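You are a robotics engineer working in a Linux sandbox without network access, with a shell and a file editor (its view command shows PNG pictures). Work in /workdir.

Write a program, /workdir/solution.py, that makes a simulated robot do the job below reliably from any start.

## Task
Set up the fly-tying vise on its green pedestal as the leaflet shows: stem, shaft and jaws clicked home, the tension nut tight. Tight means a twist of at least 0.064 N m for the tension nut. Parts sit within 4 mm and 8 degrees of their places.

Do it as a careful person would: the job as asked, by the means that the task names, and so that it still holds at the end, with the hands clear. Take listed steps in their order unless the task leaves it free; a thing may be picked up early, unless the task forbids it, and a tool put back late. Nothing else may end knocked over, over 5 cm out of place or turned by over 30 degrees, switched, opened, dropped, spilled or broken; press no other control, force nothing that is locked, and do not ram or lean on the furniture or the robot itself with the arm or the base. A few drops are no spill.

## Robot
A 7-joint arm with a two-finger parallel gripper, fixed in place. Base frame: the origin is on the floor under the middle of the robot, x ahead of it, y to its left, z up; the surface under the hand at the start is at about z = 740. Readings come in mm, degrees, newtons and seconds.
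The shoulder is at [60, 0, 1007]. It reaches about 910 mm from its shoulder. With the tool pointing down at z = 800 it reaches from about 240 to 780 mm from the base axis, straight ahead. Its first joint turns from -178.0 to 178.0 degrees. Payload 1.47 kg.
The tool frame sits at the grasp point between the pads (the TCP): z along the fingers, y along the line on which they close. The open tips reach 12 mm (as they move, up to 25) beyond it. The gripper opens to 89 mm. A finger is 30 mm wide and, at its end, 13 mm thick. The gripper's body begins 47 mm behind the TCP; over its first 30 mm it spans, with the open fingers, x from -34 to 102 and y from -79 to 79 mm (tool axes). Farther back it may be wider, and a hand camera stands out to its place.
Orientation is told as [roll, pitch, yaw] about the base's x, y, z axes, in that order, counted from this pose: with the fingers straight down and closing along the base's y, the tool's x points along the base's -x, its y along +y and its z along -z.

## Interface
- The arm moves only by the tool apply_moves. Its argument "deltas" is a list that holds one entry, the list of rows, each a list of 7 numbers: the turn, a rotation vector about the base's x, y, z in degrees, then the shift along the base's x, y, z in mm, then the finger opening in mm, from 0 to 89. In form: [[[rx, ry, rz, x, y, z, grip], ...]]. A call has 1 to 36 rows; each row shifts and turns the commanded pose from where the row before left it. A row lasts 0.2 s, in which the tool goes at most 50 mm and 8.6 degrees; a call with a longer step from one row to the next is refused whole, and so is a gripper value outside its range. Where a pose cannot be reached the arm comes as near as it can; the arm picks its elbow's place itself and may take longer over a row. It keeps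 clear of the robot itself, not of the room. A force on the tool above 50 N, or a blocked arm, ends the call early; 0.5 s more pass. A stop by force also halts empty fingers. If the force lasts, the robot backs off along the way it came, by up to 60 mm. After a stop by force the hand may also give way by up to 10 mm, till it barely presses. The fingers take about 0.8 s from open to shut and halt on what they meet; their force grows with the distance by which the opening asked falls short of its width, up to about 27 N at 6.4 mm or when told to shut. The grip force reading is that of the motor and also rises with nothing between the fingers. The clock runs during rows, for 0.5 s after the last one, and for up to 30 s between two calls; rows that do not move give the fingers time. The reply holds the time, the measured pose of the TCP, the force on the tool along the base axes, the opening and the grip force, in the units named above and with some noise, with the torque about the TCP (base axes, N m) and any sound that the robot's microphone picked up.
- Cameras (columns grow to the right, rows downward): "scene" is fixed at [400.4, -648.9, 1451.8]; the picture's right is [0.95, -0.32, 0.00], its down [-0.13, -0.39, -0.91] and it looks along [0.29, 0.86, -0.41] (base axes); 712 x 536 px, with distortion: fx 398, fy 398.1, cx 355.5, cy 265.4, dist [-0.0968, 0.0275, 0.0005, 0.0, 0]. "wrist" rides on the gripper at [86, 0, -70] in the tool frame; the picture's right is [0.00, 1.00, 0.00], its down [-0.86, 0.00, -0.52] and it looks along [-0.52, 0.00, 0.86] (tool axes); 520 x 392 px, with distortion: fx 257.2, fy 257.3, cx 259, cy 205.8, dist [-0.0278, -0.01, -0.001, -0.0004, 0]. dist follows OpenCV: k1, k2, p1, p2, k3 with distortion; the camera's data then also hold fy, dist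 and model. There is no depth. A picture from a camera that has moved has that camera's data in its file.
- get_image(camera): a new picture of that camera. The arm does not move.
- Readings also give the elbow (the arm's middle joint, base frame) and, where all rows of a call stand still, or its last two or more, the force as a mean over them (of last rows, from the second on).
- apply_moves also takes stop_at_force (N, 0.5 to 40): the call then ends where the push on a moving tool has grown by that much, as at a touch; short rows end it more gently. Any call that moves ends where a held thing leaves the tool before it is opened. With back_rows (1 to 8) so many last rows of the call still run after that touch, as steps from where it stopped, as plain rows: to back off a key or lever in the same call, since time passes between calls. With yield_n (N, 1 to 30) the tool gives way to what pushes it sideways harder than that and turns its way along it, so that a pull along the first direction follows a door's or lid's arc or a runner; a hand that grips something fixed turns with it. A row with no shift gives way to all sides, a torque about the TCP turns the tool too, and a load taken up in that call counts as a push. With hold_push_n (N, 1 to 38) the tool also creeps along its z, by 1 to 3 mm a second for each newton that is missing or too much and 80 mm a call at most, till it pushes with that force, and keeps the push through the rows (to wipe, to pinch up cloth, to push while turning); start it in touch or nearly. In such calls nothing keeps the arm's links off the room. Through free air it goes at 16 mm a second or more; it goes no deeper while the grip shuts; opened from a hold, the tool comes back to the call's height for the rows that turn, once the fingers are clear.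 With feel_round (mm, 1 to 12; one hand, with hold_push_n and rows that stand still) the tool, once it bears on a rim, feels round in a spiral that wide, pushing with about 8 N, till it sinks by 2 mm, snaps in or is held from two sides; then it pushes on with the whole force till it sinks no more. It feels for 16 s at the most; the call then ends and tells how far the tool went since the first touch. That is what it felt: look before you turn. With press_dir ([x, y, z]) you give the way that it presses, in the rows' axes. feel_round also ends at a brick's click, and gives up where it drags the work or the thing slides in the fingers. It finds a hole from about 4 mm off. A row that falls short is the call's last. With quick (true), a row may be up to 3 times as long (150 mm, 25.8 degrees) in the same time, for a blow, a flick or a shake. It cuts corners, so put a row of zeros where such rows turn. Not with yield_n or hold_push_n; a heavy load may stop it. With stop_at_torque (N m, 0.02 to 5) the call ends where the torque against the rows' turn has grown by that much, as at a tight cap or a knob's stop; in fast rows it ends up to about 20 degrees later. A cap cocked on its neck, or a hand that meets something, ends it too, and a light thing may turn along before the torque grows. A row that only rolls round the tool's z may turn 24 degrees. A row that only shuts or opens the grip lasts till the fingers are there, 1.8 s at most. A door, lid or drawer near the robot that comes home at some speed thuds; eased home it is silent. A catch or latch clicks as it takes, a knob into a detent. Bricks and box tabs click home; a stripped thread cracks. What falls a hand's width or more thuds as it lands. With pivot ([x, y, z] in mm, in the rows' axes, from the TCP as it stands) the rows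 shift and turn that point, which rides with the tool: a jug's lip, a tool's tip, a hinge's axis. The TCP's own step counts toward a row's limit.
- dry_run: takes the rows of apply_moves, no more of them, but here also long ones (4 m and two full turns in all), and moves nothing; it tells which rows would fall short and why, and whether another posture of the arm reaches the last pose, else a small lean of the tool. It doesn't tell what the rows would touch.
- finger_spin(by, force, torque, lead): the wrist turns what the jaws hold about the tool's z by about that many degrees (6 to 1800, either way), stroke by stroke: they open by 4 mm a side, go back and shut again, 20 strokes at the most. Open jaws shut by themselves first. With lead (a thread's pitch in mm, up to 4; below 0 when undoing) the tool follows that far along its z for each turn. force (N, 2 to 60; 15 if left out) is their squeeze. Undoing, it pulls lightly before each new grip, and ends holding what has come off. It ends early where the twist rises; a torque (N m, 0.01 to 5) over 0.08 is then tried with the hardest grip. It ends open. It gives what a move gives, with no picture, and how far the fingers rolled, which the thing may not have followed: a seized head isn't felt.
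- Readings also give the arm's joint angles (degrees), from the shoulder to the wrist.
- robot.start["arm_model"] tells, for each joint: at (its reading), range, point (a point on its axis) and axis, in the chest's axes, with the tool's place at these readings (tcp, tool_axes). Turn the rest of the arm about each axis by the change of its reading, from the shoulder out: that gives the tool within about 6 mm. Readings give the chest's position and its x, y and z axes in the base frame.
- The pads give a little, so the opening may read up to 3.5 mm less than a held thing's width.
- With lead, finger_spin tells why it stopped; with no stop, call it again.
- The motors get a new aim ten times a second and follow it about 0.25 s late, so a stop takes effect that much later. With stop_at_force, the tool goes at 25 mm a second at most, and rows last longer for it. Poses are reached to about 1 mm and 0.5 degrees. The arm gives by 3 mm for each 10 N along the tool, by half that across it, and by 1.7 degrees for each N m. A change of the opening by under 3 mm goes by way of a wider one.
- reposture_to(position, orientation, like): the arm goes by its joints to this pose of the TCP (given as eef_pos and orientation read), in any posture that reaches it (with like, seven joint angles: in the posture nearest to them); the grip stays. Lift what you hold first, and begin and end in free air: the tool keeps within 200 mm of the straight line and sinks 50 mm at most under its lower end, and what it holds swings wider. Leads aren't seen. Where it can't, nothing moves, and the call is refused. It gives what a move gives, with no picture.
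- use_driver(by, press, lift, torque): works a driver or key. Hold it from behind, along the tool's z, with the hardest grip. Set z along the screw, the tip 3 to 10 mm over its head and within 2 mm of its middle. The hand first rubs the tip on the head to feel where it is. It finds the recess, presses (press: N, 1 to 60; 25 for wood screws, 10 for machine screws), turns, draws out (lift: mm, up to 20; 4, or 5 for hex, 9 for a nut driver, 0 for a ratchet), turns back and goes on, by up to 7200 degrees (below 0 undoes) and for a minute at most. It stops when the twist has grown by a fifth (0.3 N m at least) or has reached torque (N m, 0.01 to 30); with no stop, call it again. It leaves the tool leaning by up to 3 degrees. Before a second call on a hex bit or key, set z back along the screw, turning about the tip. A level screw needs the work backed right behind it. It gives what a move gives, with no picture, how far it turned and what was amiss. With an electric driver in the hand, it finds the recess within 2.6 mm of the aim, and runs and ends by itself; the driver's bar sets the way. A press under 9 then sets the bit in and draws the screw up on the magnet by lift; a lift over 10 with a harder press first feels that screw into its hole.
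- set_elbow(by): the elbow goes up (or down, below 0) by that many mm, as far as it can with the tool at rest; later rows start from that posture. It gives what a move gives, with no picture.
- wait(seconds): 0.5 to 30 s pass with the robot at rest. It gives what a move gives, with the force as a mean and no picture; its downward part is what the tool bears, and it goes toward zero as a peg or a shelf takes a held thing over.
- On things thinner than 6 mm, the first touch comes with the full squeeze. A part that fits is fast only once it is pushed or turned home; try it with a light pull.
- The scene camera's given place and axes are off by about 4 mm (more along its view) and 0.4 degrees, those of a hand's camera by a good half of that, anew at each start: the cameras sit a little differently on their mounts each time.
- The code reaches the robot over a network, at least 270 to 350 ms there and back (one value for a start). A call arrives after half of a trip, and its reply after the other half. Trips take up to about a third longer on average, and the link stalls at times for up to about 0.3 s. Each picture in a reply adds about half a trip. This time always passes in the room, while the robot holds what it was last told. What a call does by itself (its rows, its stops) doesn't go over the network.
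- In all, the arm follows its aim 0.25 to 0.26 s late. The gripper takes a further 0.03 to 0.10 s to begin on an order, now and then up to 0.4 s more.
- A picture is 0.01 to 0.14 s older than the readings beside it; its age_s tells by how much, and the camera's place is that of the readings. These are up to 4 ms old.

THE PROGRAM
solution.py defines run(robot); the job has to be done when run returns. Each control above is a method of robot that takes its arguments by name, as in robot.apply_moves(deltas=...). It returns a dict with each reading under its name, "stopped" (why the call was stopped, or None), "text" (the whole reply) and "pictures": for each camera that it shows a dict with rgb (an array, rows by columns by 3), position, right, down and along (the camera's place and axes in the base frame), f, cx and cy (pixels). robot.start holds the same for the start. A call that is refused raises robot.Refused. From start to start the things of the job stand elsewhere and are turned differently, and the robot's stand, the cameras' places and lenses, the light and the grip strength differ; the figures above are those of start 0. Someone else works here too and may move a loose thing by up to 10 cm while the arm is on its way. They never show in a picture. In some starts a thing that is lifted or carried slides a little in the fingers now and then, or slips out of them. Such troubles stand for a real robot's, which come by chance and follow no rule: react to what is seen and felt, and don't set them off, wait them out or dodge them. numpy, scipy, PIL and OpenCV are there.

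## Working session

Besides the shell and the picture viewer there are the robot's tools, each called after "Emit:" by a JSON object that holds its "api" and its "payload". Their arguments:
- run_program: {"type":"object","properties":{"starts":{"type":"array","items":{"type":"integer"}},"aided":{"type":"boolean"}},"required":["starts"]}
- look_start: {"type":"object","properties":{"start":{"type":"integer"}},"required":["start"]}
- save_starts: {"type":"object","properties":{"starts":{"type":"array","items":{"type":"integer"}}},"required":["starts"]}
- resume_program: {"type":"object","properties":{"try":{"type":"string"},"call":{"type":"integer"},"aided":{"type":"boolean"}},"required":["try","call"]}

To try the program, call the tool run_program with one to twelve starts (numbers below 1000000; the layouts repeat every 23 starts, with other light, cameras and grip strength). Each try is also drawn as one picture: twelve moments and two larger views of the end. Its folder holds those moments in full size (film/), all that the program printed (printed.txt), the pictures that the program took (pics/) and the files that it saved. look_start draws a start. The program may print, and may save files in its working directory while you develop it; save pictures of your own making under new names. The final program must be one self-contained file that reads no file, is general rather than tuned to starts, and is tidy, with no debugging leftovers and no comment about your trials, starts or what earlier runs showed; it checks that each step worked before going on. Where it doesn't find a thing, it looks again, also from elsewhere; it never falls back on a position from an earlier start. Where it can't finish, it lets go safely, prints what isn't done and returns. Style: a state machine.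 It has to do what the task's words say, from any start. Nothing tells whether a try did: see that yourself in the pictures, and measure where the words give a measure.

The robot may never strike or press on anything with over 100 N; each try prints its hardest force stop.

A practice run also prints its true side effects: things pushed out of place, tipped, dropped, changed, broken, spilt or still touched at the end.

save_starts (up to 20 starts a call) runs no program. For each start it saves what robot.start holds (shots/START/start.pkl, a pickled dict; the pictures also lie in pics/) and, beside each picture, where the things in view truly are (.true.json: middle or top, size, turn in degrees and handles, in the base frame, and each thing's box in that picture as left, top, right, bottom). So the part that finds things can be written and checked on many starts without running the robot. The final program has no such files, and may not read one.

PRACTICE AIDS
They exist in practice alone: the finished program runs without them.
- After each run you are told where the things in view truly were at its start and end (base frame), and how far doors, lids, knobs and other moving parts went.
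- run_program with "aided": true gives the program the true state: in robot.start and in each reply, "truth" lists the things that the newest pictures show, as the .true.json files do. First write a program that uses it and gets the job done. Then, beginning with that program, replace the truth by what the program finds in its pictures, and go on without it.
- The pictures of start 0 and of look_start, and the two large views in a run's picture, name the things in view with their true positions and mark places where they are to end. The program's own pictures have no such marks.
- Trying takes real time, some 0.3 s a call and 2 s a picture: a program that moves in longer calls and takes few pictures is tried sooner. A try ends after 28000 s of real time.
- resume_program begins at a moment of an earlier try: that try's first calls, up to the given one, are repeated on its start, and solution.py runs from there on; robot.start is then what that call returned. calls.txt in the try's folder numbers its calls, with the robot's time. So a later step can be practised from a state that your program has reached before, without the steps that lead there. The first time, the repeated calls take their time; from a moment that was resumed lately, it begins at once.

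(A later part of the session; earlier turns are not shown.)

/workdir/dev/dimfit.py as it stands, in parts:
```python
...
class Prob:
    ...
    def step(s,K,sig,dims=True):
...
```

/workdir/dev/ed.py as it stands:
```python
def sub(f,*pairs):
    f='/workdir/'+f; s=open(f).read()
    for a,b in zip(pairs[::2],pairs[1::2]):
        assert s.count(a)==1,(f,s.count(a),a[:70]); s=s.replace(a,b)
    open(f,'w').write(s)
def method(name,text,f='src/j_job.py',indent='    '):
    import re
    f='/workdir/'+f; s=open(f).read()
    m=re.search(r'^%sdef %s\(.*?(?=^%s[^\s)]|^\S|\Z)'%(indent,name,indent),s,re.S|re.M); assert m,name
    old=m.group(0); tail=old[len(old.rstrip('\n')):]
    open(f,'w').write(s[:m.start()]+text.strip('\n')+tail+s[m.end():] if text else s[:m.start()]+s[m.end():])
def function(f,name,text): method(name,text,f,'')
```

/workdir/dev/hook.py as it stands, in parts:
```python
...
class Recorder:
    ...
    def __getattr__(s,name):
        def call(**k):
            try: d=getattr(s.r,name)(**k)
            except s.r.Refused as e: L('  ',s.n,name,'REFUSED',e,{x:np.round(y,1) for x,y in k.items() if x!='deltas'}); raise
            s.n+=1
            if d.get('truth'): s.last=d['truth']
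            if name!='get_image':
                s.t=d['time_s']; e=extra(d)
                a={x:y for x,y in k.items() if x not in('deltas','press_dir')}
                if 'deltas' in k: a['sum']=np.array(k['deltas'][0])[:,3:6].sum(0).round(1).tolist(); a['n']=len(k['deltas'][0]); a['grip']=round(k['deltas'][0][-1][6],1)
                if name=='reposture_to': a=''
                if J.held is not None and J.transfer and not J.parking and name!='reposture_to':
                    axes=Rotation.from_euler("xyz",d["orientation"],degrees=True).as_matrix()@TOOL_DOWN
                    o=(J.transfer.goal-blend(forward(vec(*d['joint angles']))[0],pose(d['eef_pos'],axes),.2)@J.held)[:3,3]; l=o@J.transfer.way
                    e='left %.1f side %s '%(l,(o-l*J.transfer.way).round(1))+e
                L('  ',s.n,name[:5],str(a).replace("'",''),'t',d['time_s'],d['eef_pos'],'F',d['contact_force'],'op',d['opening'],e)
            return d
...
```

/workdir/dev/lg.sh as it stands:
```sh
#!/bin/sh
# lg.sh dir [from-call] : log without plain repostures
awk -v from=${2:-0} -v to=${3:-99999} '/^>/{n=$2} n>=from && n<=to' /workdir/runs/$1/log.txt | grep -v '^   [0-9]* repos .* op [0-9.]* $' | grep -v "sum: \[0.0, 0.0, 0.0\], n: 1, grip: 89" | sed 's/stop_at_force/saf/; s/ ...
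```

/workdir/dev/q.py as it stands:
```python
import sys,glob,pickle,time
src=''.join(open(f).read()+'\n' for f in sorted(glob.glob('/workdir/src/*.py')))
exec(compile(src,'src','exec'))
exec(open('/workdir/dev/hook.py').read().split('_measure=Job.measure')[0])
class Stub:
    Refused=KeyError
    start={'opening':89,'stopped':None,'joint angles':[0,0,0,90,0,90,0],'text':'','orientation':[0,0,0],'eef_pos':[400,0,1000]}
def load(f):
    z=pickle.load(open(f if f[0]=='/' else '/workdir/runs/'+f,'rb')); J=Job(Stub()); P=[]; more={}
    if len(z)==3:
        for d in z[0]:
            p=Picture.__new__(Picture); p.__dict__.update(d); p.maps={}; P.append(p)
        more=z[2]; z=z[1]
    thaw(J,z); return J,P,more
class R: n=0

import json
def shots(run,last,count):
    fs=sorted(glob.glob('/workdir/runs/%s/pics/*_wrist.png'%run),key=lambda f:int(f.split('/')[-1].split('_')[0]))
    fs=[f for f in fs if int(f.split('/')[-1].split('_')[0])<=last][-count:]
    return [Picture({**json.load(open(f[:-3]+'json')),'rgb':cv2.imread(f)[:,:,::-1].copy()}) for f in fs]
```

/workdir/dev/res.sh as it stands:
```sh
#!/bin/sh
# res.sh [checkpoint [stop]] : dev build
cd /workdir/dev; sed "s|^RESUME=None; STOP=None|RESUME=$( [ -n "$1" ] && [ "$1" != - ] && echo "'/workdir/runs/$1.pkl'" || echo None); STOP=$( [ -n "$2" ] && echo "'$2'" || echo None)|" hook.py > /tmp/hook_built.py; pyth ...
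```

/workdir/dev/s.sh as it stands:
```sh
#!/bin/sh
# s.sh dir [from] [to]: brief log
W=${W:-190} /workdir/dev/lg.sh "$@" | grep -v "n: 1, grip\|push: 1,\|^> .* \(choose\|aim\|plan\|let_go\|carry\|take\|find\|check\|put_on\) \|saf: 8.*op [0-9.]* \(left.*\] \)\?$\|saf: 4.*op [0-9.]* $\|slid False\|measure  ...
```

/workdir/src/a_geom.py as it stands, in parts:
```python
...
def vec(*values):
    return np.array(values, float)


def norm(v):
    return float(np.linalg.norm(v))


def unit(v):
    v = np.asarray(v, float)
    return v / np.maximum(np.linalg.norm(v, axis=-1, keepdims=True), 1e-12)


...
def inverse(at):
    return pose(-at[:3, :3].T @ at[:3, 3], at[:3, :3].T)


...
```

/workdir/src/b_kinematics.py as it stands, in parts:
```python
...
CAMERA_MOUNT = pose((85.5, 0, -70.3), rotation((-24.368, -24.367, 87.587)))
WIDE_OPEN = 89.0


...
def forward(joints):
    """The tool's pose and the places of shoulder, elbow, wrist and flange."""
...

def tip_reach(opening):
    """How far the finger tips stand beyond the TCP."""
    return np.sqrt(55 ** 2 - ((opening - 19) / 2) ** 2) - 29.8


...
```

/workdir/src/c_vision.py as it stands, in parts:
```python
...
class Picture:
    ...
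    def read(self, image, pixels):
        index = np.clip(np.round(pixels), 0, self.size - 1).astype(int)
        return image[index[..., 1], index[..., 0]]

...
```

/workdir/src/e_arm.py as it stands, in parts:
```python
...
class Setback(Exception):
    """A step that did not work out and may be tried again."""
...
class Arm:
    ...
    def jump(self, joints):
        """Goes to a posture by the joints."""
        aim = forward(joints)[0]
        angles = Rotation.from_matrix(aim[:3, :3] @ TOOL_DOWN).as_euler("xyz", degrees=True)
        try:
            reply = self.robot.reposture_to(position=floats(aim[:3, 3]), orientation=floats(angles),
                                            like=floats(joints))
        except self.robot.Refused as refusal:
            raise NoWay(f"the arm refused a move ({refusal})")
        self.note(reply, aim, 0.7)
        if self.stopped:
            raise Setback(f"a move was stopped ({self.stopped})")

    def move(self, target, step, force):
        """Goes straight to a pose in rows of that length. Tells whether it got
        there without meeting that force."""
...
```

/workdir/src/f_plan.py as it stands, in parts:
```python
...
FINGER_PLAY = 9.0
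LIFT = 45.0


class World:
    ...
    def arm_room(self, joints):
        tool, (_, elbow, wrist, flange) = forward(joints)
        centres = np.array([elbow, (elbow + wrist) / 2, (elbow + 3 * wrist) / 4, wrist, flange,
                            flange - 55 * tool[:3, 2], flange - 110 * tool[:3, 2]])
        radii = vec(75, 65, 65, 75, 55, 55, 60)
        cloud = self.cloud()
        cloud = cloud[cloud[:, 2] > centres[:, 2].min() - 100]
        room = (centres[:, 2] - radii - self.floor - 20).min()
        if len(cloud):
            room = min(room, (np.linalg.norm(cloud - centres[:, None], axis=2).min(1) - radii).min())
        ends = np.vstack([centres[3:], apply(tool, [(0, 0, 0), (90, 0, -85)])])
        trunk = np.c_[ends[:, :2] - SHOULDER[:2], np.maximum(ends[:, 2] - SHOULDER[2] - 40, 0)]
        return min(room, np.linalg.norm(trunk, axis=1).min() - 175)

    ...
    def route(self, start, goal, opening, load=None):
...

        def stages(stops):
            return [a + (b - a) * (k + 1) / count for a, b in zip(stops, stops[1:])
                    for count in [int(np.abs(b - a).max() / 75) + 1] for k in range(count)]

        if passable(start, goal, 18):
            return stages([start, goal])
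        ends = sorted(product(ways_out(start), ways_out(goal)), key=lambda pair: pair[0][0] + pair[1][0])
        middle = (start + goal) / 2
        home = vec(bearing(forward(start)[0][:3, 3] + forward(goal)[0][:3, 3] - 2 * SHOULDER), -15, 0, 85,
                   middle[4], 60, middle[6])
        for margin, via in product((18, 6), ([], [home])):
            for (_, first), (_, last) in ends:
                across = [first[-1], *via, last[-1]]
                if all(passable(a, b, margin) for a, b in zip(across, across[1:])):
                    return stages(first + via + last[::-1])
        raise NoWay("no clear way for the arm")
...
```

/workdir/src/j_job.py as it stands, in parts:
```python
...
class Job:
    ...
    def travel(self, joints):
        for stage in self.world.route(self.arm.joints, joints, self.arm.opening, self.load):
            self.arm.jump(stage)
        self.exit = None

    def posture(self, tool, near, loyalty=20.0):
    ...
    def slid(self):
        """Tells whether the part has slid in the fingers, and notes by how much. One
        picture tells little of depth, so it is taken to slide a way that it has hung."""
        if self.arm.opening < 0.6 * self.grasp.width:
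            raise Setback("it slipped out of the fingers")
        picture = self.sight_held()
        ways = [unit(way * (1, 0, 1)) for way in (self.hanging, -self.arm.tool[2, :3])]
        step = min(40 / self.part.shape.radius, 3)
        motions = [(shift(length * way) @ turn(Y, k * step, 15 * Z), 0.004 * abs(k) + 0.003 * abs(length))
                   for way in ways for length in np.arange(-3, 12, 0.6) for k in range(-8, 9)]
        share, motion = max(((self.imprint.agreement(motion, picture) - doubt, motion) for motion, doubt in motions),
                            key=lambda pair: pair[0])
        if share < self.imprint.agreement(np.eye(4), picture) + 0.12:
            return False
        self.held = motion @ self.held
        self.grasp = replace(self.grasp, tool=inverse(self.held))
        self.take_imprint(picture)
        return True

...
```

Emit:
{"api": "run_program", "payload": {"starts": [3,5], "aided": true}}

```text
start 3: the program ran to its end; ended at 916 s after 420 calls; force stops 0; side effects: none; picture: runs/039_start3/film.png
truly, at the start (base frame, mm): vise pedestal middle [484.0, 348.0, 759.0], turned -115.0 degrees; thread spool middle [85.0, 608.0, 754.0], turned 56.0 degrees; thread spool middle [345.0, 498.0, 762.0], turned 65.0 degrees; stacker cup middle [469.0, 131.0, 756.0], turned -133.0 degrees; stacker funnel middle [435.0, 170.0, 758.0], turned -108.0 degrees; stop collar middle [150.0, 707.0, 745.0], turned 122.0 degrees; bobbin cradle middle [349.0, 236.0, 784.0], turned 98.0 degrees; spacer sleeve middle [221.0, 602.0, 756.0], turned -40.0 degrees; sight plate arm middle [46.0, 431.0, 751.0], turned -44.0 degrees; sight plate middle [307.0, 609.0, 779.0], turned -50.0 degrees; vise head middle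 [666.0, 199.0, 769.0], turned -139.0 degrees; friction washer middle [696.0, -51.0, 750.0], turned 148.0 degrees; crank handle middle [750.0, 197.0, 750.0], turned 103.0 degrees; vise stem middle [251.0, 660.0, 824.0], turned -50.0 degrees; rotary shaft middle [751.0, 102.0, 770.0], turned -139.0 degrees; tension nut middle [606.0, 79.0, 761.0], turned -49.0 degrees
truly, at the end (base frame, mm): vise pedestal middle [484.0, 348.0, 759.0], turned -115.0 degrees; thread spool middle [85.0, 608.0, 754.0], turned 56.0 degrees; thread spool middle [345.0, 498.0, 762.0], turned 65.0 degrees; stacker cup middle [469.0, 131.0, 756.0], turned -133.0 degrees; stacker funnel middle [435.0, 170.0, 758.0], turned -108.0 degrees; stop collar middle [150.0, 707.0, 745.0], turned 122.0 degrees; bobbin cradle middle [349.0, 236.0, 784.0], turned 98.0 degrees; spacer sleeve middle [221.0, 602.0, 756.0], turned -40.0 degrees; sight plate arm middle [46.0, 431.0, 751.0], turned -44.0 degrees; sight plate middle [307.0, 609.0, 779.0], turned -50.0 degrees; vise head middle [666.0, 199.0, 769.0], turned -139.0 degrees; friction washer middle [696.0, -51.0, 750.0], turned 148.0 degrees; crank handle middle [750.0, 197.0, 750.0], turned 103.0 degrees; vise stem middle [251.0, 660.0, 824.0], turned -50.0 degrees; rotary shaft middle [751.0, 102.0, 770.0], turned -139.0 degrees; tension nut middle [606.0, 79.0, 761.0], turned -49.0 degrees

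start 5: the program ran to its end; ended at 960 s after 420 calls; force stops 0; side effects: none; picture: runs/039_start5/film.png
truly, at the start (base frame, mm): vise pedestal middle [485.0, 440.0, 759.0], turned 142.0 degrees; thread spool middle [329.0, 550.0, 762.0], turned -160.0 degrees; thread spool middle [113.0, 601.0, 762.0], turned 84.0 degrees; stacker cup middle [608.0, 67.0, 764.0], turned -69.0 degrees; stacker funnel middle [459.0, 123.0, 758.0], turned -77.0 degrees; stop collar middle [133.0, 467.0, 753.0], turned -106.0 degrees; bobbin cradle middle [354.0, 310.0, 784.0], turned 147.0 degrees; spacer sleeve middle [342.0, 726.0, 748.0], turned -163.0 degrees; sight plate arm middle [43.0, 681.0, 751.0], turned 163.0 degrees; sight plate middle [293.0, 625.0, 779.0], turned -49.0 degrees; vise head middle [683.0, 312.0, 769.0], turned -150.0 degrees; friction washer middle [590.0, 297.0, 750.0], turned 158.0 degrees; crank handle middle [722.0, 106.0, 751.0], turned -153.0 degrees; vise stem middle [236.0, 676.0, 824.0], turned -49.0 degrees; rotary shaft middle [748.0, 201.0, 770.0], turned -150.0 degrees; tension nut middle [601.0, 205.0, 761.0], turned -60.0 degrees
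truly, at the end (base frame, mm): vise pedestal middle [485.0, 440.0, 759.0], turned 142.0 degrees; thread spool middle [329.0, 550.0, 762.0], turned -160.0 degrees; thread spool middle [113.0, 601.0, 762.0], turned 84.0 degrees; stacker cup middle [608.0, 67.0, 764.0], turned -69.0 degrees; stacker funnel middle [459.0, 123.0, 758.0], turned -77.0 degrees; stop collar middle [133.0, 467.0, 753.0], turned -106.0 degrees; bobbin cradle middle [354.0, 310.0, 784.0], turned 147.0 degrees; spacer sleeve middle [342.0, 726.0, 748.0], turned -163.0 degrees; sight plate arm middle [43.0, 681.0, 751.0], turned 163.0 degrees; sight plate middle [293.0, 625.0, 779.0], turned -49.0 degrees; vise head middle [683.0, 312.0, 769.0], turned -150.0 degrees; friction washer middle [590.0, 297.0, 750.0], turned 158.0 degrees; crank handle middle [722.0, 106.0, 751.0], turned -153.0 degrees; vise stem middle [236.0, 676.0, 824.0], turned -49.0 degrees; rotary shaft middle [748.0, 201.0, 770.0], turned -150.0 degrees; tension nut middle [601.0, 205.0, 761.0], turned -60.0 degrees
```

```bash
cd /workdir/dev; cat > /tmp/t.py <<'E'
exec(open('q.py').read())
D=sum((pickle.load(open(f,'rb')) for f in sorted(glob.glob('/workdir/runs/039*/D.pkl'))),[])
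def S(v): return ' '.join('%4d'%x for x in v)
bad=0
for a,b,r,dt in D:
    if r is None or np.abs(r-b).max()>12:
        q=a+(b-a)*np.linspace(0,1,21)[:,None]; T=forward(q)[0]; P=T[:,:3,3]; d=unit(P[-1]-P[0]); off=(P-P[0])-np.outer((P-P[0])@d,d)
        print(S(a),'>',S(b),'dev %3.0f sink %2.0f'%(np.linalg.norm(off,axis=1).max(),min(P[0,2],P[-1,2])-P[:,2].min()),'REF' if r is None else 'off %.0f'%np.abs(r-b).max()); bad+=1
print(len(D),bad)
E
python /tmp/t.py | tail -50
```

```text
  44   15   13  128  -50  -12   63 >   49   15    6  125  -64  -13   78 dev   1 sink  0 off 15
  28   11   -4  125  -24  -34   66 >   -2   32    9  113  -76  -75   50 dev  11 sink  0 off 29
  83    9  -37  120  100   65  100 >  107   -2  -64  147  151   58  120 dev  22 sink  0 off 23
  87    3  -44  133  125   62  110 >  107   -2  -64  147  151   58  120 dev   7 sink  0 off 22
  66   19    0  127  -25  -35  -77 >   63   26    4  131  -32  -69 -138 dev   9 sink  0 off 41
  95    8  -11  104    4   64   31 >  113    4  -29  107  -18   80  -43 dev   7 sink  1 off 15
 101    6  -18  105   -6   72   -5 >  113    4  -29  107  -18   80  -43 dev   2 sink  0 off 14
  11   16    8  118  -20    0  -43 >    2   25    9  133  -42  -71  -40 dev  19 sink  0 off 85
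   5   21   10  125  -31  -35  -42 >    2   25    9  133  -42  -71  -40 dev   6 sink  0 off 30
 101  -10  -23  136  -64   62  -44 >   57   -1   12  119  -11   33  -22 dev  26 sink  2 off 20
  82   -6   -8  128  -38   48  -32 >   57   -1   12  119  -11   33  -22 dev   8 sink  0 off 15
  33    4   38  122   31   39   18 >   53   -1   13  127   50   28   77 dev   3 sink  0 off 22
  33    4   37  122   32   39   17 >   46    1   23  125   41   34   47 dev   1 sink  0 off 13
 113   33   -1   89  -51  112 -111 >  157   27  -52  119  -76   73 -119 dev   6 sink  0 REF
 131   29  -22  104  -65   94 -115 >  157   27  -52  119  -76   73 -119 dev   2 sink  0 REF
  39  -14   46  121  -65   57   30 >   11  -36   82  147 -105   42  -36 dev  29 sink  0 REF
  39  -14   46  121  -65   57   30 >   25  -25   64  134  -85   49   -2 dev   8 sink  0 REF
  89    7  -25  105  -26   68  -25 >  110    0  -58  110    0   61  -82 dev   4 sink  0 off 24
  93    8  -30  105  -26   68  -25 >  101    4  -44  107  -13   64  -53 dev   1 sink  0 off 14
  49  -10    0  116    0   73 -130 >   65   -3    0  112    0   71  -81 dev   5 sink  0 off 12
  30    7    6  132   -9   -1  -77 >    6   22   26  142  -79  -76  -82 dev  65 sink  0 off 81
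  59   26    2   99  -21    6  -16 >   62   28    1  124  -37  -67  -46 dev  35 sink  0 off 85
  62   27    0  112  -29  -30  -30 >   62   28    1  124  -37  -67  -46 dev  10 sink  0 off 44
   4   -7   17  143   83   38    9 >   41   -1   -9  134   51   -4   59 dev  27 sink  1 off 20
  20   -4    6  138   67   16   34 >   41   -1   -9  134   51   -4   59 dev   7 sink  0 off 21
  17   12   18  133   -8  -38   49 >   19   27   19  132  -71  -74   42 dev  45 sink  0 off 122
  23   -6  -10  132   17   25  -81 >   54   -1  -12  117    9   49  -24 dev  20 sink  0 off 20
  22   -6   -8  132   18   25  -82 >   39   -3  -11  125   13   37  -53 dev   5 sink  0 off 12
  11   -2   62  113  -97   73  -78 >  -13  -26   89  140 -113   46 -138 dev  44 sink  0 REF
  -1  -14   76  126 -105   59 -108 >  -13  -26   89  140 -113   46 -138 dev  12 sink  0 REF
  63   11    9   92  -20   99   42 >   69    0  -21  116   29   82    6 dev   8 sink  2 off 19
  56    6    4  103    3   91   25 >   69    0  -21  116   29   82    6 dev   7 sink  3 off 21
  68   14  -11  133   59  -24  -57 >   81   21  -19  142   74  -77  -88 dev  26 sink  0 REF
  40    9    3  112   24   26 -140 >   16    3   19   98   -1   78 -166 dev   7 sink  0 off 13
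  53   29    9  106   32  -14   11 >   65   35   14  116   46  -75   32 dev   8 sink  0 REF
  19    4   -7  116  -17   86   81 >   41    0  -20  129  -73   73   28 dev  33 sink  0 off 18
  18    4   -5  116  -17   87   82 >   34    2  -18  123  -45   80   55 dev   8 sink  0 off 15
  67   16   -2  116   -2    1   14 >   89   23   -9  131   51  -70  -36 dev  32 sink  0 off 181
  94   11  -11  113  -63   15   38 >  119    0  -24  115  -58   50   89 dev   6 sink  0 off 18
 100    5  -11  114  -61   33   63 >  119    0  -24  115  -58   50   89 dev   2 sink  0 off 16
  51   11   21  135   26  -28   75 >   47    6   43  164   38  -84   34 dev  10 sink  0 REF
  93   44  -17   82   46  -16  -87 >   99   52  -23   82   99  -72  -76 dev  45 sink  0 REF
  73    6  -36   97   -9   78   21 >   99    0  -62  105    0   74   80 dev   3 sink  0 off 15
  79    2  -43  102   -4   76   51 >   99    0  -62  105    0   74   80 dev   1 sink  0 off 21
  22   31   21  109 -112  -75   50 >   53    3   -6  164  -40  -80   90 dev  54 sink  0 off 12
  50    0    8  146  -27  -28   16 >   80   -2   -8  128  -14   22  -56 dev  18 sink  4 off 22
  51    0    8  146  -27  -28   16 >   71    0   -5  137  -21   -2  -19 dev   2 sink  0 off 16
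  92   10   -5   97  -30   73  -45 >   98    1  -39  119   42   68 -102 dev   9 sink  8 off 21
  90    5  -17  108    5   70  -73 >   98    1  -39  119   42   68 -102 dev  10 sink  7 off 19
840 71
```

```bash
cd /workdir/dev; cat > /tmp/t.py <<'E'
exec(open('q.py').read())
D=sum((pickle.load(open(f,'rb')) for f in sorted(glob.glob('/workdir/runs/039*/D.pkl'))),[])
def S(v): return ' '.join('%4d'%x for x in v)
def elb(a,b): return np.linalg.norm(forward(a)[1]-forward(b)[1],axis=1).max()
print('goal j6, start j6, max step(1-6), elbow err')
L_=sorted([(b[5],a[5],np.abs(b-a)[:6].max(),-1 if r is None else elb(r,b)) for a,b,r,dt in D if b[5]<-45])
print('; '.join('%d %d %d: %d'%x for x in L_))
E_=np.array([elb(r,b) for a,b,r,dt in D if r is not None and b[5]>=-45]); print(np.percentile(E_,[50,90,99,100]))
for a,b,r,dt in D:
    if b[5]>=-45 and (r is None or elb(r,b)>25): print(S(a),'>',S(b),'REF' if r is None else '%.0f'%elb(r,b),forward(b)[1][1].round(0))
E
python /tmp/t.py | tail -50
```

```text
goal j6, start j6, max step(1-6), elbow err
-84 -56 28: 4; -84 -28 55: -1; -80 -46 34: 2; -80 -13 67: 375; -80 -77 36: 3; -80 -75 72: 3; -78 -10 73: 1; -78 -75 50: 5; -78 -76 35: 4; -77 -51 26: 2; -77 -24 53: -1; -77 -26 55: 5; -76 -39 37: 1; -76 -1 75: 311; -75 -73 50: 1; -75 -45 30: 1; -75 -14 61: -1; -75 -80 72: 4; -75 -34 61: 0; -75 -54 26: 2; -75 -34 52: 62; -75 -74 14: 2; -74 -73 13: 1; -74 -56 32: 3; -74 -38 62: 327; -74 -73 13: 1; -73 -14 58: 3; -73 -70 50: 1; -72 -44 28: 9; -72 -16 56: -1; -71 -35 36: 57; -71 0 71: 294; -70 -78 30: 4; -70 -34 35: 1; -70 1 71: 150; -69 -52 17: 0; -69 -35 34: 83; -67 -30 36: 94; -67 6 74: 254; -67 -29 54: 7; -65 -62 23: 0; -64 -24 39: 2; -63 -81 27: 3; -62 -70 29: 1; -62 -57 14: 2; -62 -59 22: 0; -60 -63 53: 2; -58 -49 31: 2; -58 -39 61: -1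; -58 9 74: 4; -57 -52 15: 1; -56 -30 31: 3; -56 -28 28: 1; -56 -39 30: 2; -56 -15 41: 1; -54 11 66: 7; -54 -34 25: 2; -52 -35 17: 1; -51 -46 14: 1; -51 -24 26: 1; -49 -39 30: 3; -46 -12 34: 3; -46 -63 26: 2; -45 9 54: 1
[ 2.44  5.59 16.49 36.06]
 111   -6  -25  123  -59   85  -45 >  158  -27  -70  155 -121   98  -68 36 [ 190.    1. 1275.]
 113   33   -1   89  -51  112 -111 >  157   27  -52  119  -76   73 -119 REF [ -75.  102. 1252.]
 131   29  -22  104  -65   94 -115 >  157   27  -52  119  -76   73 -119 REF [ -75.  102. 1252.]
  39  -14   46  121  -65   57   30 >   11  -36   82  147 -105   42  -36 REF [-115.   19. 1247.]
  39  -14   46  121  -65   57   30 >   25  -25   64  134  -85   49   -2 REF [ -56.   -3. 1281.]
  94    6  -39  126   66   77  127 >  108   19  -82  142  132   80  152 29 [  77.  113. 1282.]
  11   -2   62  113  -97   73  -78 >  -13  -26   89  140 -113   46 -138 REF [ -55.   83. 1269.]
  -1  -14   76  126 -105   59 -108 >  -13  -26   89  140 -113   46 -138 REF [ -55.   83. 1269.]
```

```bash
cd /workdir/dev; python - <<'E'
from ed import *
sub('src/f_plan.py','''        def stages(stops):
            return [a + (b - a) * (k + 1) / count for a, b in zip(stops, stops[1:])
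                    for count in [int(np.abs(b - a).max() / 75) + 1] for k in range(count)]

''','','''        room = (centres[:, 2] - radii - self.floor - 20).min()
''','''        room = min((centres[:, 2] - radii - self.floor - 20).min(), elbow[0] - BEHIND)
''','''LIFT = 45.0
''','''LIFT = 45.0
BEHIND = -45.0      # the elbow stays ahead of this, clear of the robot's stand
''')
sub('src/b_kinematics.py','''def tip_reach(opening):''','''def stages(stops):
    """Postures along the straight lines between the stops, in strides that the
    arm takes without choosing another posture; a wrist bent far back needs short ones."""
    found = []
    for first, second in zip(stops, stops[1:]):
        line = np.linspace(first, second, 101)[1:]
        efforts = np.tile(np.abs(second - first) / STRIDE, (100, 1))
        efforts[line[:, 5] < -20, 5] *= 3.3
        total = efforts.max(1).cumsum() / 100
        count = int(total[-1]) + 1
        found += [*line[np.searchsorted(total, total[-1] * np.arange(1, count) / count)], second]
    return found


def tip_reach(opening):''','''WIDE_OPEN = 89.0
''','''STRIDE = vec(70, 50, 70, 50, 60, 50, 90)
WIDE_OPEN = 89.0
''')
sub('src/e_arm.py','''            raise Setback(f"a move was stopped ({self.stopped})")
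''','''            raise Setback(f"a move was stopped ({self.stopped})")
        if np.abs(forward(self.joints)[1] - forward(joints)[1]).max() > 40:
            raise Setback("the arm took another posture")
''')
sub('src/j_job.py','''            self.arm.jump(stage)
        self.exit = None
''','''            self.arm.jump(stage)
            self.exit = None
''','''        self.grasp = replace(self.grasp, tool=inverse(self.held))
''','''        askew = self.part.spare is not None and abs(self.held[2, 2]) < np.cos(np.radians(5))
        self.grasp = replace(self.grasp, tool=inverse(self.held), fitting=self.grasp.fitting and not askew)
''')
sub('dev/hook.py',"                if name=='reposture_to': a=''\n","""                if name=='reposture_to':
                    a=''; er=np.abs(forward(vec(*d['joint angles']))[1]-forward(k['like'])[1]).max()
                    if er>12: e+=' ELBOW %.0f %s'%(er,np.round(k['like']))
                    if norm(vec(*d['contact_force']))>3.5: e+=' FORCE'
""")
E
./res.sh 037_start3/ck0858
```

```text
RESUME='/workdir/runs/037_start3/ck0858.pkl'; STOP=None
```

Emit:
{"api": "resume_program", "payload": {"try": "037_start3", "call": 858, "aided": true}}

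```text
start 3: the program ran to its end; ended at 3918 s after 1356 calls; force stops 0; side effects: none; picture: runs/040_start3/film.png
truly, at the start (base frame, mm): vise pedestal middle [484.0, 348.0, 759.0], turned -115.0 degrees; thread spool middle [85.0, 608.0, 754.0], turned 56.0 degrees; thread spool middle [345.0, 498.0, 762.0], turned 65.0 degrees; stacker cup middle [469.0, 131.0, 756.0], turned -133.0 degrees; stacker funnel middle [435.0, 170.0, 758.0], turned -108.0 degrees; stop collar middle [150.0, 707.0, 745.0], turned 122.0 degrees; bobbin cradle middle [349.0, 236.0, 784.0], turned 98.0 degrees; spacer sleeve middle [221.0, 602.0, 756.0], turned -40.0 degrees; sight plate arm middle [46.0, 431.0, 751.0], turned -44.0 degrees; sight plate middle [307.0, 609.0, 779.0], turned -50.0 degrees; vise head middle [666.0, 199.0, 769.0], turned -139.0 degrees; friction washer middle [696.0, -51.0, 750.0], turned 148.0 degrees; crank handle middle [750.0, 197.0, 750.0], turned 103.0 degrees; vise stem middle [251.0, 660.0, 824.0], turned -50.0 degrees; rotary shaft middle [751.0, 102.0, 770.0], turned -139.0 degrees; tension nut middle [606.0, 79.0, 761.0], turned -49.0 degrees
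truly, at the end (base frame, mm): vise pedestal middle [530.0, 295.0, 759.0], turned -139.0 degrees; thread spool middle [524.0, 335.0, 771.0], turned 111.0 degrees; thread spool middle [494.0, 309.0, 771.0], turned 17.0 degrees; stacker cup middle [583.0, 236.0, 751.0], turned -178.0 degrees; stacker funnel middle [583.0, 225.0, 752.0], turned -177.0 degrees; stop collar middle [504.0, 248.0, 821.0], turned 51.0 degrees; bobbin cradle middle [549.0, 195.0, 869.0], turned 130.0 degrees; spacer sleeve middle [504.0, 248.0, 849.0], turned -177.0 degrees; sight plate arm middle [542.0, 204.0, 865.0], turned 152.0 degrees; sight plate middle [566.0, 221.0, 741.0], turned -157.0 degrees; vise head middle [505.0, 249.0, 912.0], turned 132.0 degrees; friction washer middle [492.0, 238.0, 920.0], turned 134.0 degrees; crank handle middle [482.0, 239.0, 949.0], turned -47.0 degrees; vise stem middle [504.0, 248.0, 832.0], turned -139.0 degrees; rotary shaft middle [511.0, 252.0, 905.0], turned 132.0 degrees; tension nut middle [480.0, 226.0, 920.0], turned -47.0 degrees
sight plate: it sticks 4.7 mm short of its place
sight plate: it is not on the vise
sight plate: the sight arm is not where it was
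sight plate: the pedestal is not where it was
sight plate: the pedestal is not where it was
sight plate: the pedestal is not where it was
sight plate: the pedestal is not where it was
sight plate: the pedestal is not where it was
sight plate: the pedestal is not where it was
sight plate: the pedestal is not where it was
sight plate: the pedestal is not where it was
Not done: sight plate.
calls 2214 t 3918 cpu 72 real 3033
```

```bash
cd /workdir; W=220 dev/s.sh 040_start3 | head -70
```

```text
 measure shaft 0.42 moved [-0.6  0.3 -1.3] [ 0.4  0.6 -0.1] rel [-0.6 -0.7 -1.8] r[ 0.2 -0.3 -0.2] err [-0.5  0.  -1.8] 3
 close tension nut 0.48 [606.2  78.4 756.6] r[  0.    0.  -48.8] moved [1.1 2.  0.1] tilt 0 err [ 0.2 -0.6  0.6] 3
 plan fit g0.5 c0.8 lean 0/90 short 0 w 21.3 [ 0.   0.  28.2] r[  0. 180.   0.] 0s
   896 apply {push: 3, n: 8, grip: 0.0} t 1534.2 [467.2, 235.7, 918.5] F [0.8, -0.4, -1.3] op 21.7 left 7.8 side [ 0.6 -0.2 -0.4] 
   897 apply {push: 3, n: 5, grip: 0.0} t 1536.1 [468.8, 236.1, 918.3] F [-1.9, -2.1, 3.4] op 21.7 left 7.0 side [-0.6  0.2 -0.1] 
   898 apply {push: 3, n: 5, grip: 0.0} t 1537.9 [468.9, 236.0, 918.3] F [-1.8, -1.6, 2.2] op 21.7 left 7.0 side [-0.7  0.2 -0.1] 
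   899 apply {push: 3, n: 5, grip: 0.0} t 1539.7 [468.8, 236.1, 918.3] F [-0.8, -2.6, 2.1] op 21.7 left 7.1 side [-0.6  0.2  0.1] 
   900 apply {push: 3, n: 5, grip: 0.0} t 1541.6 [468.8, 236.1, 918.3] F [-0.3, -2.5, 3.2] op 21.7 left 7.1 side [-0.6  0.2  0.1] 
   901 apply {push: 3, n: 5, grip: 0.0} t 1543.4 [468.9, 236.1, 918.2] F [-0.5, -2.6, 2.8] op 21.7 left 7.1 side [-0.6  0.2  0.1] 
   902 apply {push: 3, n: 5, grip: 0.0} t 1545.2 [468.9, 236.1, 918.2] F [-0.5, -2.4, 2.8] op 21.7 left 7.1 side [-0.6  0.2  0.1] 
   903 apply {push: 3, n: 5, grip: 0.0} t 1547.0 [468.9, 236.1, 918.2] F [-0.4, -2.2, 3.5] op 21.7 left 7.1 side [-0.6  0.2  0.1] 
   904 apply {push: 3, n: 5, grip: 0.0} t 1548.8 [468.9, 236.1, 918.2] F [0.6, -1.5, 2.7] op 21.7 left 7.1 side [-0.6  0.2  0.1] 
   905 apply {push: 3, n: 5, grip: 0.0} t 1550.7 [469.3, 236.0, 918.3] F [-2.0, -3.8, 3.6] op 21.7 left 7.0 side [-1.2  0.4 -0.3] 
   906 apply {push: 3, n: 4, grip: 0.0} t 1552.3 [469.0, 236.1, 918.2] F [-0.4, -2.0, 2.5] op 21.7 left 6.7 side [-0.2  0.1 -0.3] 
   907 apply {push: 3, n: 4, grip: 0.0} t 1554.0 [469.1, 236.0, 918.2] F [-0.7, -2.9, 2.1] op 21.7 left 7.1 side [-0.6  0.2  0.1] 
   908 apply {push: 3, n: 5, grip: 0.0} t 1555.8 [469.0, 236.1, 918.2] F [-1.3, -2.7, 1.7] op 21.7 left 6.7 side [-0.3  0.1 -0.3] 
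   909 apply {push: 3, n: 4, grip: 0.0} t 1557.5 [469.0, 236.0, 918.2] F [-0.5, -2.7, 2.6] op 21.7 left 6.7 side [-0.3  0.1 -0.3] 
   910 apply {push: 3, n: 4, grip: 0.0} t 1559.1 [469.0, 236.0, 918.2] F [-1.6, -2.3, 2.9] op 21.7 left 6.7 side [-0.3  0.1 -0.3] 
   911 apply {push: 3, n: 4, grip: 0.0} t 1560.7 [469.0, 236.0, 918.2] F [-1.0, -2.3, 1.8] op 21.7 left 6.7 side [-0.3  0.1 -0.3] 
   912 apply {push: 3, n: 4, grip: 0.0} t 1562.4 [469.0, 236.0, 918.2] F [-0.8, -2.2, 2.5] op 21.7 left 7.1 side [-0.6  0.2  0.1] 
   913 apply {push: 3, n: 5, grip: 0.0} t 1564.3 [469.0, 236.0, 918.2] F [-0.8, -3.3, 2.6] op 21.7 left 7.1 side [-0.6  0.2  0.1] 
   914 apply {push: 3, n: 5, grip: 0.0} t 1566.1 [469.0, 236.1, 918.2] F [-0.9, -2.9, 3.2] op 21.7 left 7.1 side [-0.6  0.2  0.1] 
   915 apply {push: 3, n: 5, grip: 0.0} t 1567.9 [469.0, 236.1, 918.2] F [-0.7, -2.1, 2.5] op 21.7 left 7.1 side [-0.6  0.2  0.1] 
   916 apply {push: 3, n: 5, grip: 0.0} t 1569.8 [469.0, 236.1, 918.2] F [-0.4, -2.0, 3.4] op 21.7 left 7.1 side [-0.6  0.2  0.1] 
   917 apply {push: 3, n: 5, grip: 0.0} t 1571.6 [469.0, 236.1, 918.1] F [-0.3, -2.4, 2.5] op 21.7 left 7.1 side [-0.6  0.2  0.2] 
   918 apply {push: 3, n: 5, grip: 0.0} t 1573.5 [469.0, 236.1, 918.1] F [-0.9, -3.2, 2.8] op 21.7 left 7.1 side [-0.6  0.2  0.2] 
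   919 apply {push: 3, n: 5, grip: 0.0} t 1575.3 [469.0, 236.1, 918.1] F [0.0, -2.7, 3.4] op 21.7 left 7.1 side [-0.6  0.2  0.2] 
   920 apply {push: 3, n: 5, grip: 0.0} t 1577.2 [469.0, 236.1, 918.1] F [-0.6, -2.0, 3.3] op 21.7 left 7.1 side [-0.6  0.2  0.2] 
   921 apply {push: 3, n: 5, grip: 0.0} t 1579.0 [469.0, 236.1, 918.1] F [-0.5, -2.3, 3.7] op 21.7 left 7.1 side [-0.6  0.2  0.2] 
   922 apply {push: 3, n: 5, grip: 0.0} t 1580.9 [469.0, 236.1, 918.1] F [-1.4, -2.3, 2.6] op 21.7 left 7.1 side [-0.6  0.2  0.2] 
   923 apply {push: 3, n: 5, grip: 0.0} t 1582.7 [469.0, 236.1, 918.1] F [-0.9, -2.8, 2.5] op 21.7 left 7.1 side [-0.6  0.2  0.2] 
   924 apply {push: 3, n: 5, grip: 0.0} t 1584.5 [469.0, 236.1, 918.1] F [0.3, -3.2, 2.7] op 21.7 left 7.1 side [-0.6  0.2  0.2] 
   925 apply {push: 3, n: 5, grip: 0.0} t 1586.3 [468.9, 236.2, 918.2] F [-0.7, -2.6, 3.3] op 21.7 left 6.7 side [-0.2  0.1 -0. ] 
   926 apply {push: 3, n: 4, grip: 0.0} t 1588.0 [469.1, 236.2, 918.3] F [0.1, -2.4, 2.1] op 21.7 left 6.7 side [-0.6  0.2 -0.3] 
   927 apply {push: 3, n: 4, grip: 0.0} t 1589.7 [469.0, 236.2, 918.3] F [-0.6, -3.3, 2.8] op 21.7 left 6.7 side [-0.6  0.2 -0.3] 
   928 apply {push: 3, n: 4, grip: 0.0} t 1591.3 [469.0, 236.2, 918.2] F [-0.2, -2.9, 2.6] op 21.7 left 6.7 side [-0.6  0.2 -0.2] 
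   929 apply {push: 3, n: 4, grip: 0.0} t 1593.0 [468.9, 236.2, 918.2] F [-0.2, -2.8, 2.6] op 21.7 left 6.7 side [-0.6  0.2 -0.2] 
   930 apply {push: 3, n: 4, grip: 0.0} t 1594.6 [468.9, 236.2, 918.2] F [-0.2, -2.2, 2.7] op 21.7 left 6.7 side [-0.6  0.2 -0.2] 
   931 apply {push: 3, n: 4, grip: 0.0} t 1596.2 [468.9, 236.2, 918.2] F [-0.6, -3.0, 2.4] op 21.7 left 6.7 side [-0.6  0.2 -0.2] 
   932 apply {push: 3, n: 4, grip: 0.0} t 1597.9 [468.9, 236.2, 918.2] F [-1.2, -3.3, 2.3] op 21.7 left 6.7 side [-0.6  0.2 -0.2] 
   933 apply {push: 3, n: 4, grip: 0.0} t 1599.5 [468.9, 236.2, 918.2] F [-0.5, -2.6, 1.9] op 21.7 left 6.7 side [-0.6  0.2 -0.2] 
   934 apply {push: 3, n: 4, grip: 0.0} t 1601.1 [468.9, 236.2, 918.2] F [-0.5, -3.7, 2.7] op 21.7 left 6.7 side [-0.6  0.2 -0.2] 
   935 apply {push: 3, n: 4, grip: 0.0} t 1602.8 [468.9, 236.2, 918.2] F [0.2, -2.8, 2.4] op 21.7 left 6.7 side [-0.6  0.2 -0.2] 
   936 apply {push: 3, n: 4, grip: 0.0} t 1604.4 [468.9, 236.2, 918.2] F [-1.2, -3.3, 2.6] op 21.7 left 6.6 side [-0.6  0.2  0.1] 
   937 apply {push: 3, n: 4, grip: 0.0} t 1606.0 [468.9, 236.2, 918.2] F [-1.2, -2.7, 2.7] op 21.7 left 6.6 side [-0.6  0.2  0.1] 
   938 apply {push: 3, n: 4, grip: 0.0} t 1607.7 [468.9, 236.2, 918.2] F [-0.8, -3.3, 2.4] op 21.7 left 6.6 side [-0.6  0.2  0.1] 
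   939 apply {push: 3, n: 4, grip: 0.0} t 1609.4 [468.9, 236.2, 918.2] F [-0.8, -3.7, 1.9] op 21.7 left 6.6 side [-0.6  0.2  0.1] 
   940 apply {push: 3, n: 4, grip: 0.0} t 1611.0 [468.9, 236.2, 918.2] F [-1.1, -3.3, 2.6] op 21.7 left 6.6 side [-0.6  0.2  0.1] 
   941 apply {push: 3, n: 4, grip: 0.0} t 1612.7 [468.9, 236.2, 918.2] F [-0.6, -3.0, 3.6] op 21.2 left 6.6 side [-0.6  0.2  0.1] 
   942 apply {push: 3, n: 4, grip: 0.0} t 1614.3 [468.9, 236.2, 918.2] F [-0.4, -2.6, 2.7] op 21.2 left 6.6 side [-0.6  0.2  0.1] 
   943 apply {push: 3, n: 4, grip: 0.0} t 1615.9 [468.9, 236.2, 918.2] F [0.2, -3.6, 1.5] op 21.2 left 6.6 side [-0.6  0.2  0.1] 
   944 apply {push: 3, n: 4, grip: 0.0} t 1617.6 [468.9, 236.2, 918.2] F [-0.3, -3.6, 2.2] op 21.2 left 6.6 side [-0.6  0.2  0.1] 
   945 apply {push: 3, n: 4, grip: 0.0} t 1619.2 [468.9, 236.2, 918.2] F [-0.5, -3.2, 3.0] op 21.2 left 6.6 side [-0.6  0.2  0.1] 
   946 apply {push: 3, n: 4, grip: 0.0} t 1620.8 [468.9, 236.2, 918.2] F [-0.6, -2.6, 2.8] op 21.2 left 6.6 side [-0.6  0.2  0.1] 
   947 apply {push: 3, n: 4, grip: 0.0} t 1622.5 [468.9, 236.2, 918.2] F [-1.4, -2.5, 1.6] op 21.2 left 6.6 side [-0.6  0.2  0.1] 
   948 apply {push: 3, n: 4, grip: 0.0} t 1624.2 [468.9, 236.2, 918.2] F [-1.6, -3.4, 2.9] op 21.2 left 6.6 side [-0.6  0.2  0.1] 
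   949 apply {push: 3, n: 4, grip: 0.0} t 1625.8 [468.9, 236.2, 918.2] F [-0.4, -2.8, 1.6] op 21.2 left 6.6 side [-0.6  0.2  0.1] 
   950 apply {push: 3, n: 4, grip: 0.0} t 1627.4 [468.9, 236.2, 918.2] F [-1.1, -2.6, 2.7] op 21.2 left 6.6 side [-0.7  0.3 -0.3] 
   951 apply {push: 3, n: 4, grip: 0.0} t 1629.1 [468.9, 236.2, 918.2] F [-0.7, -2.7, 2.7] op 21.2 left 6.6 side [-0.7  0.3 -0.3] 
   952 apply {push: 3, n: 4, grip: 0.0} t 1630.7 [468.9, 236.2, 918.2] F [-1.7, -2.7, 2.0] op 21.2 left 6.6 side [-0.7  0.3 -0.3] 
   953 apply {push: 3, n: 4, grip: 0.0} t 1632.3 [468.9, 236.2, 918.2] F [-1.0, -3.0, 2.2] op 21.2 left 6.6 side [-0.6  0.2  0.1] 
   954 apply {push: 3, n: 4, grip: 0.0} t 1633.9 [468.9, 236.2, 918.2] F [-0.6, -3.0, 1.9] op 21.2 left 6.6 side [-0.6  0.2  0.1] 
   955 apply {push: 3, n: 4, grip: 0.0} t 1635.5 [468.9, 236.2, 918.2] F [-1.0, -2.7, 3.0] op 21.2 left 6.6 side [-0.7  0.2 -0.3] 
   956 apply {push: 3, n: 4, grip: 0.0} t 1637.2 [468.9, 236.2, 918.2] F [-0.6, -2.4, 2.5] op 21.2 left 6.6 side [-0.7  0.2 -0.3] 
   957 apply {push: 3, n: 4, grip: 0.0} t 1638.8 [468.9, 236.3, 918.2] F [-0.1, -3.2, 2.0] op 21.2 left 6.6 side [-0.7  0.2 -0.3] 
   958 apply {push: 3, n: 4, grip: 0.0} t 1640.5 [468.9, 236.3, 918.2] F [-0.7, -3.7, 2.4] op 21.2 left 6.6 side [-0.7  0.2 -0.3] 
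   959 apply {push: 3, n: 4, grip: 0.0} t 1642.2 [468.9, 236.3, 918.2] F [-0.5, -2.4, 2.0] op 21.2 left 6.6 side [-0.7  0.2 -0.3] 
   960 apply {push: 3, n: 4, grip: 0.0} t 1643.8 [468.9, 236.3, 918.2] F [0.0, -2.9, 3.0] op 21.2 left 6.6 side [-0.6  0.2  0.1] 
   961 apply {push: 3, n: 4, grip: 0.0} t 1645.5 [468.9, 236.3, 918.2] F [-0.7, -3.5, 1.8] op 21.2 left 6.6 side [-0.6  0.2  0.1] 
   962 apply {push: 3, n: 4, grip: 0.0} t 1647.1 [468.9, 236.3, 918.2] F [-0.9, -3.3, 2.9] op 21.2 left 6.6 side [-0.6  0.2  0.1] 
```

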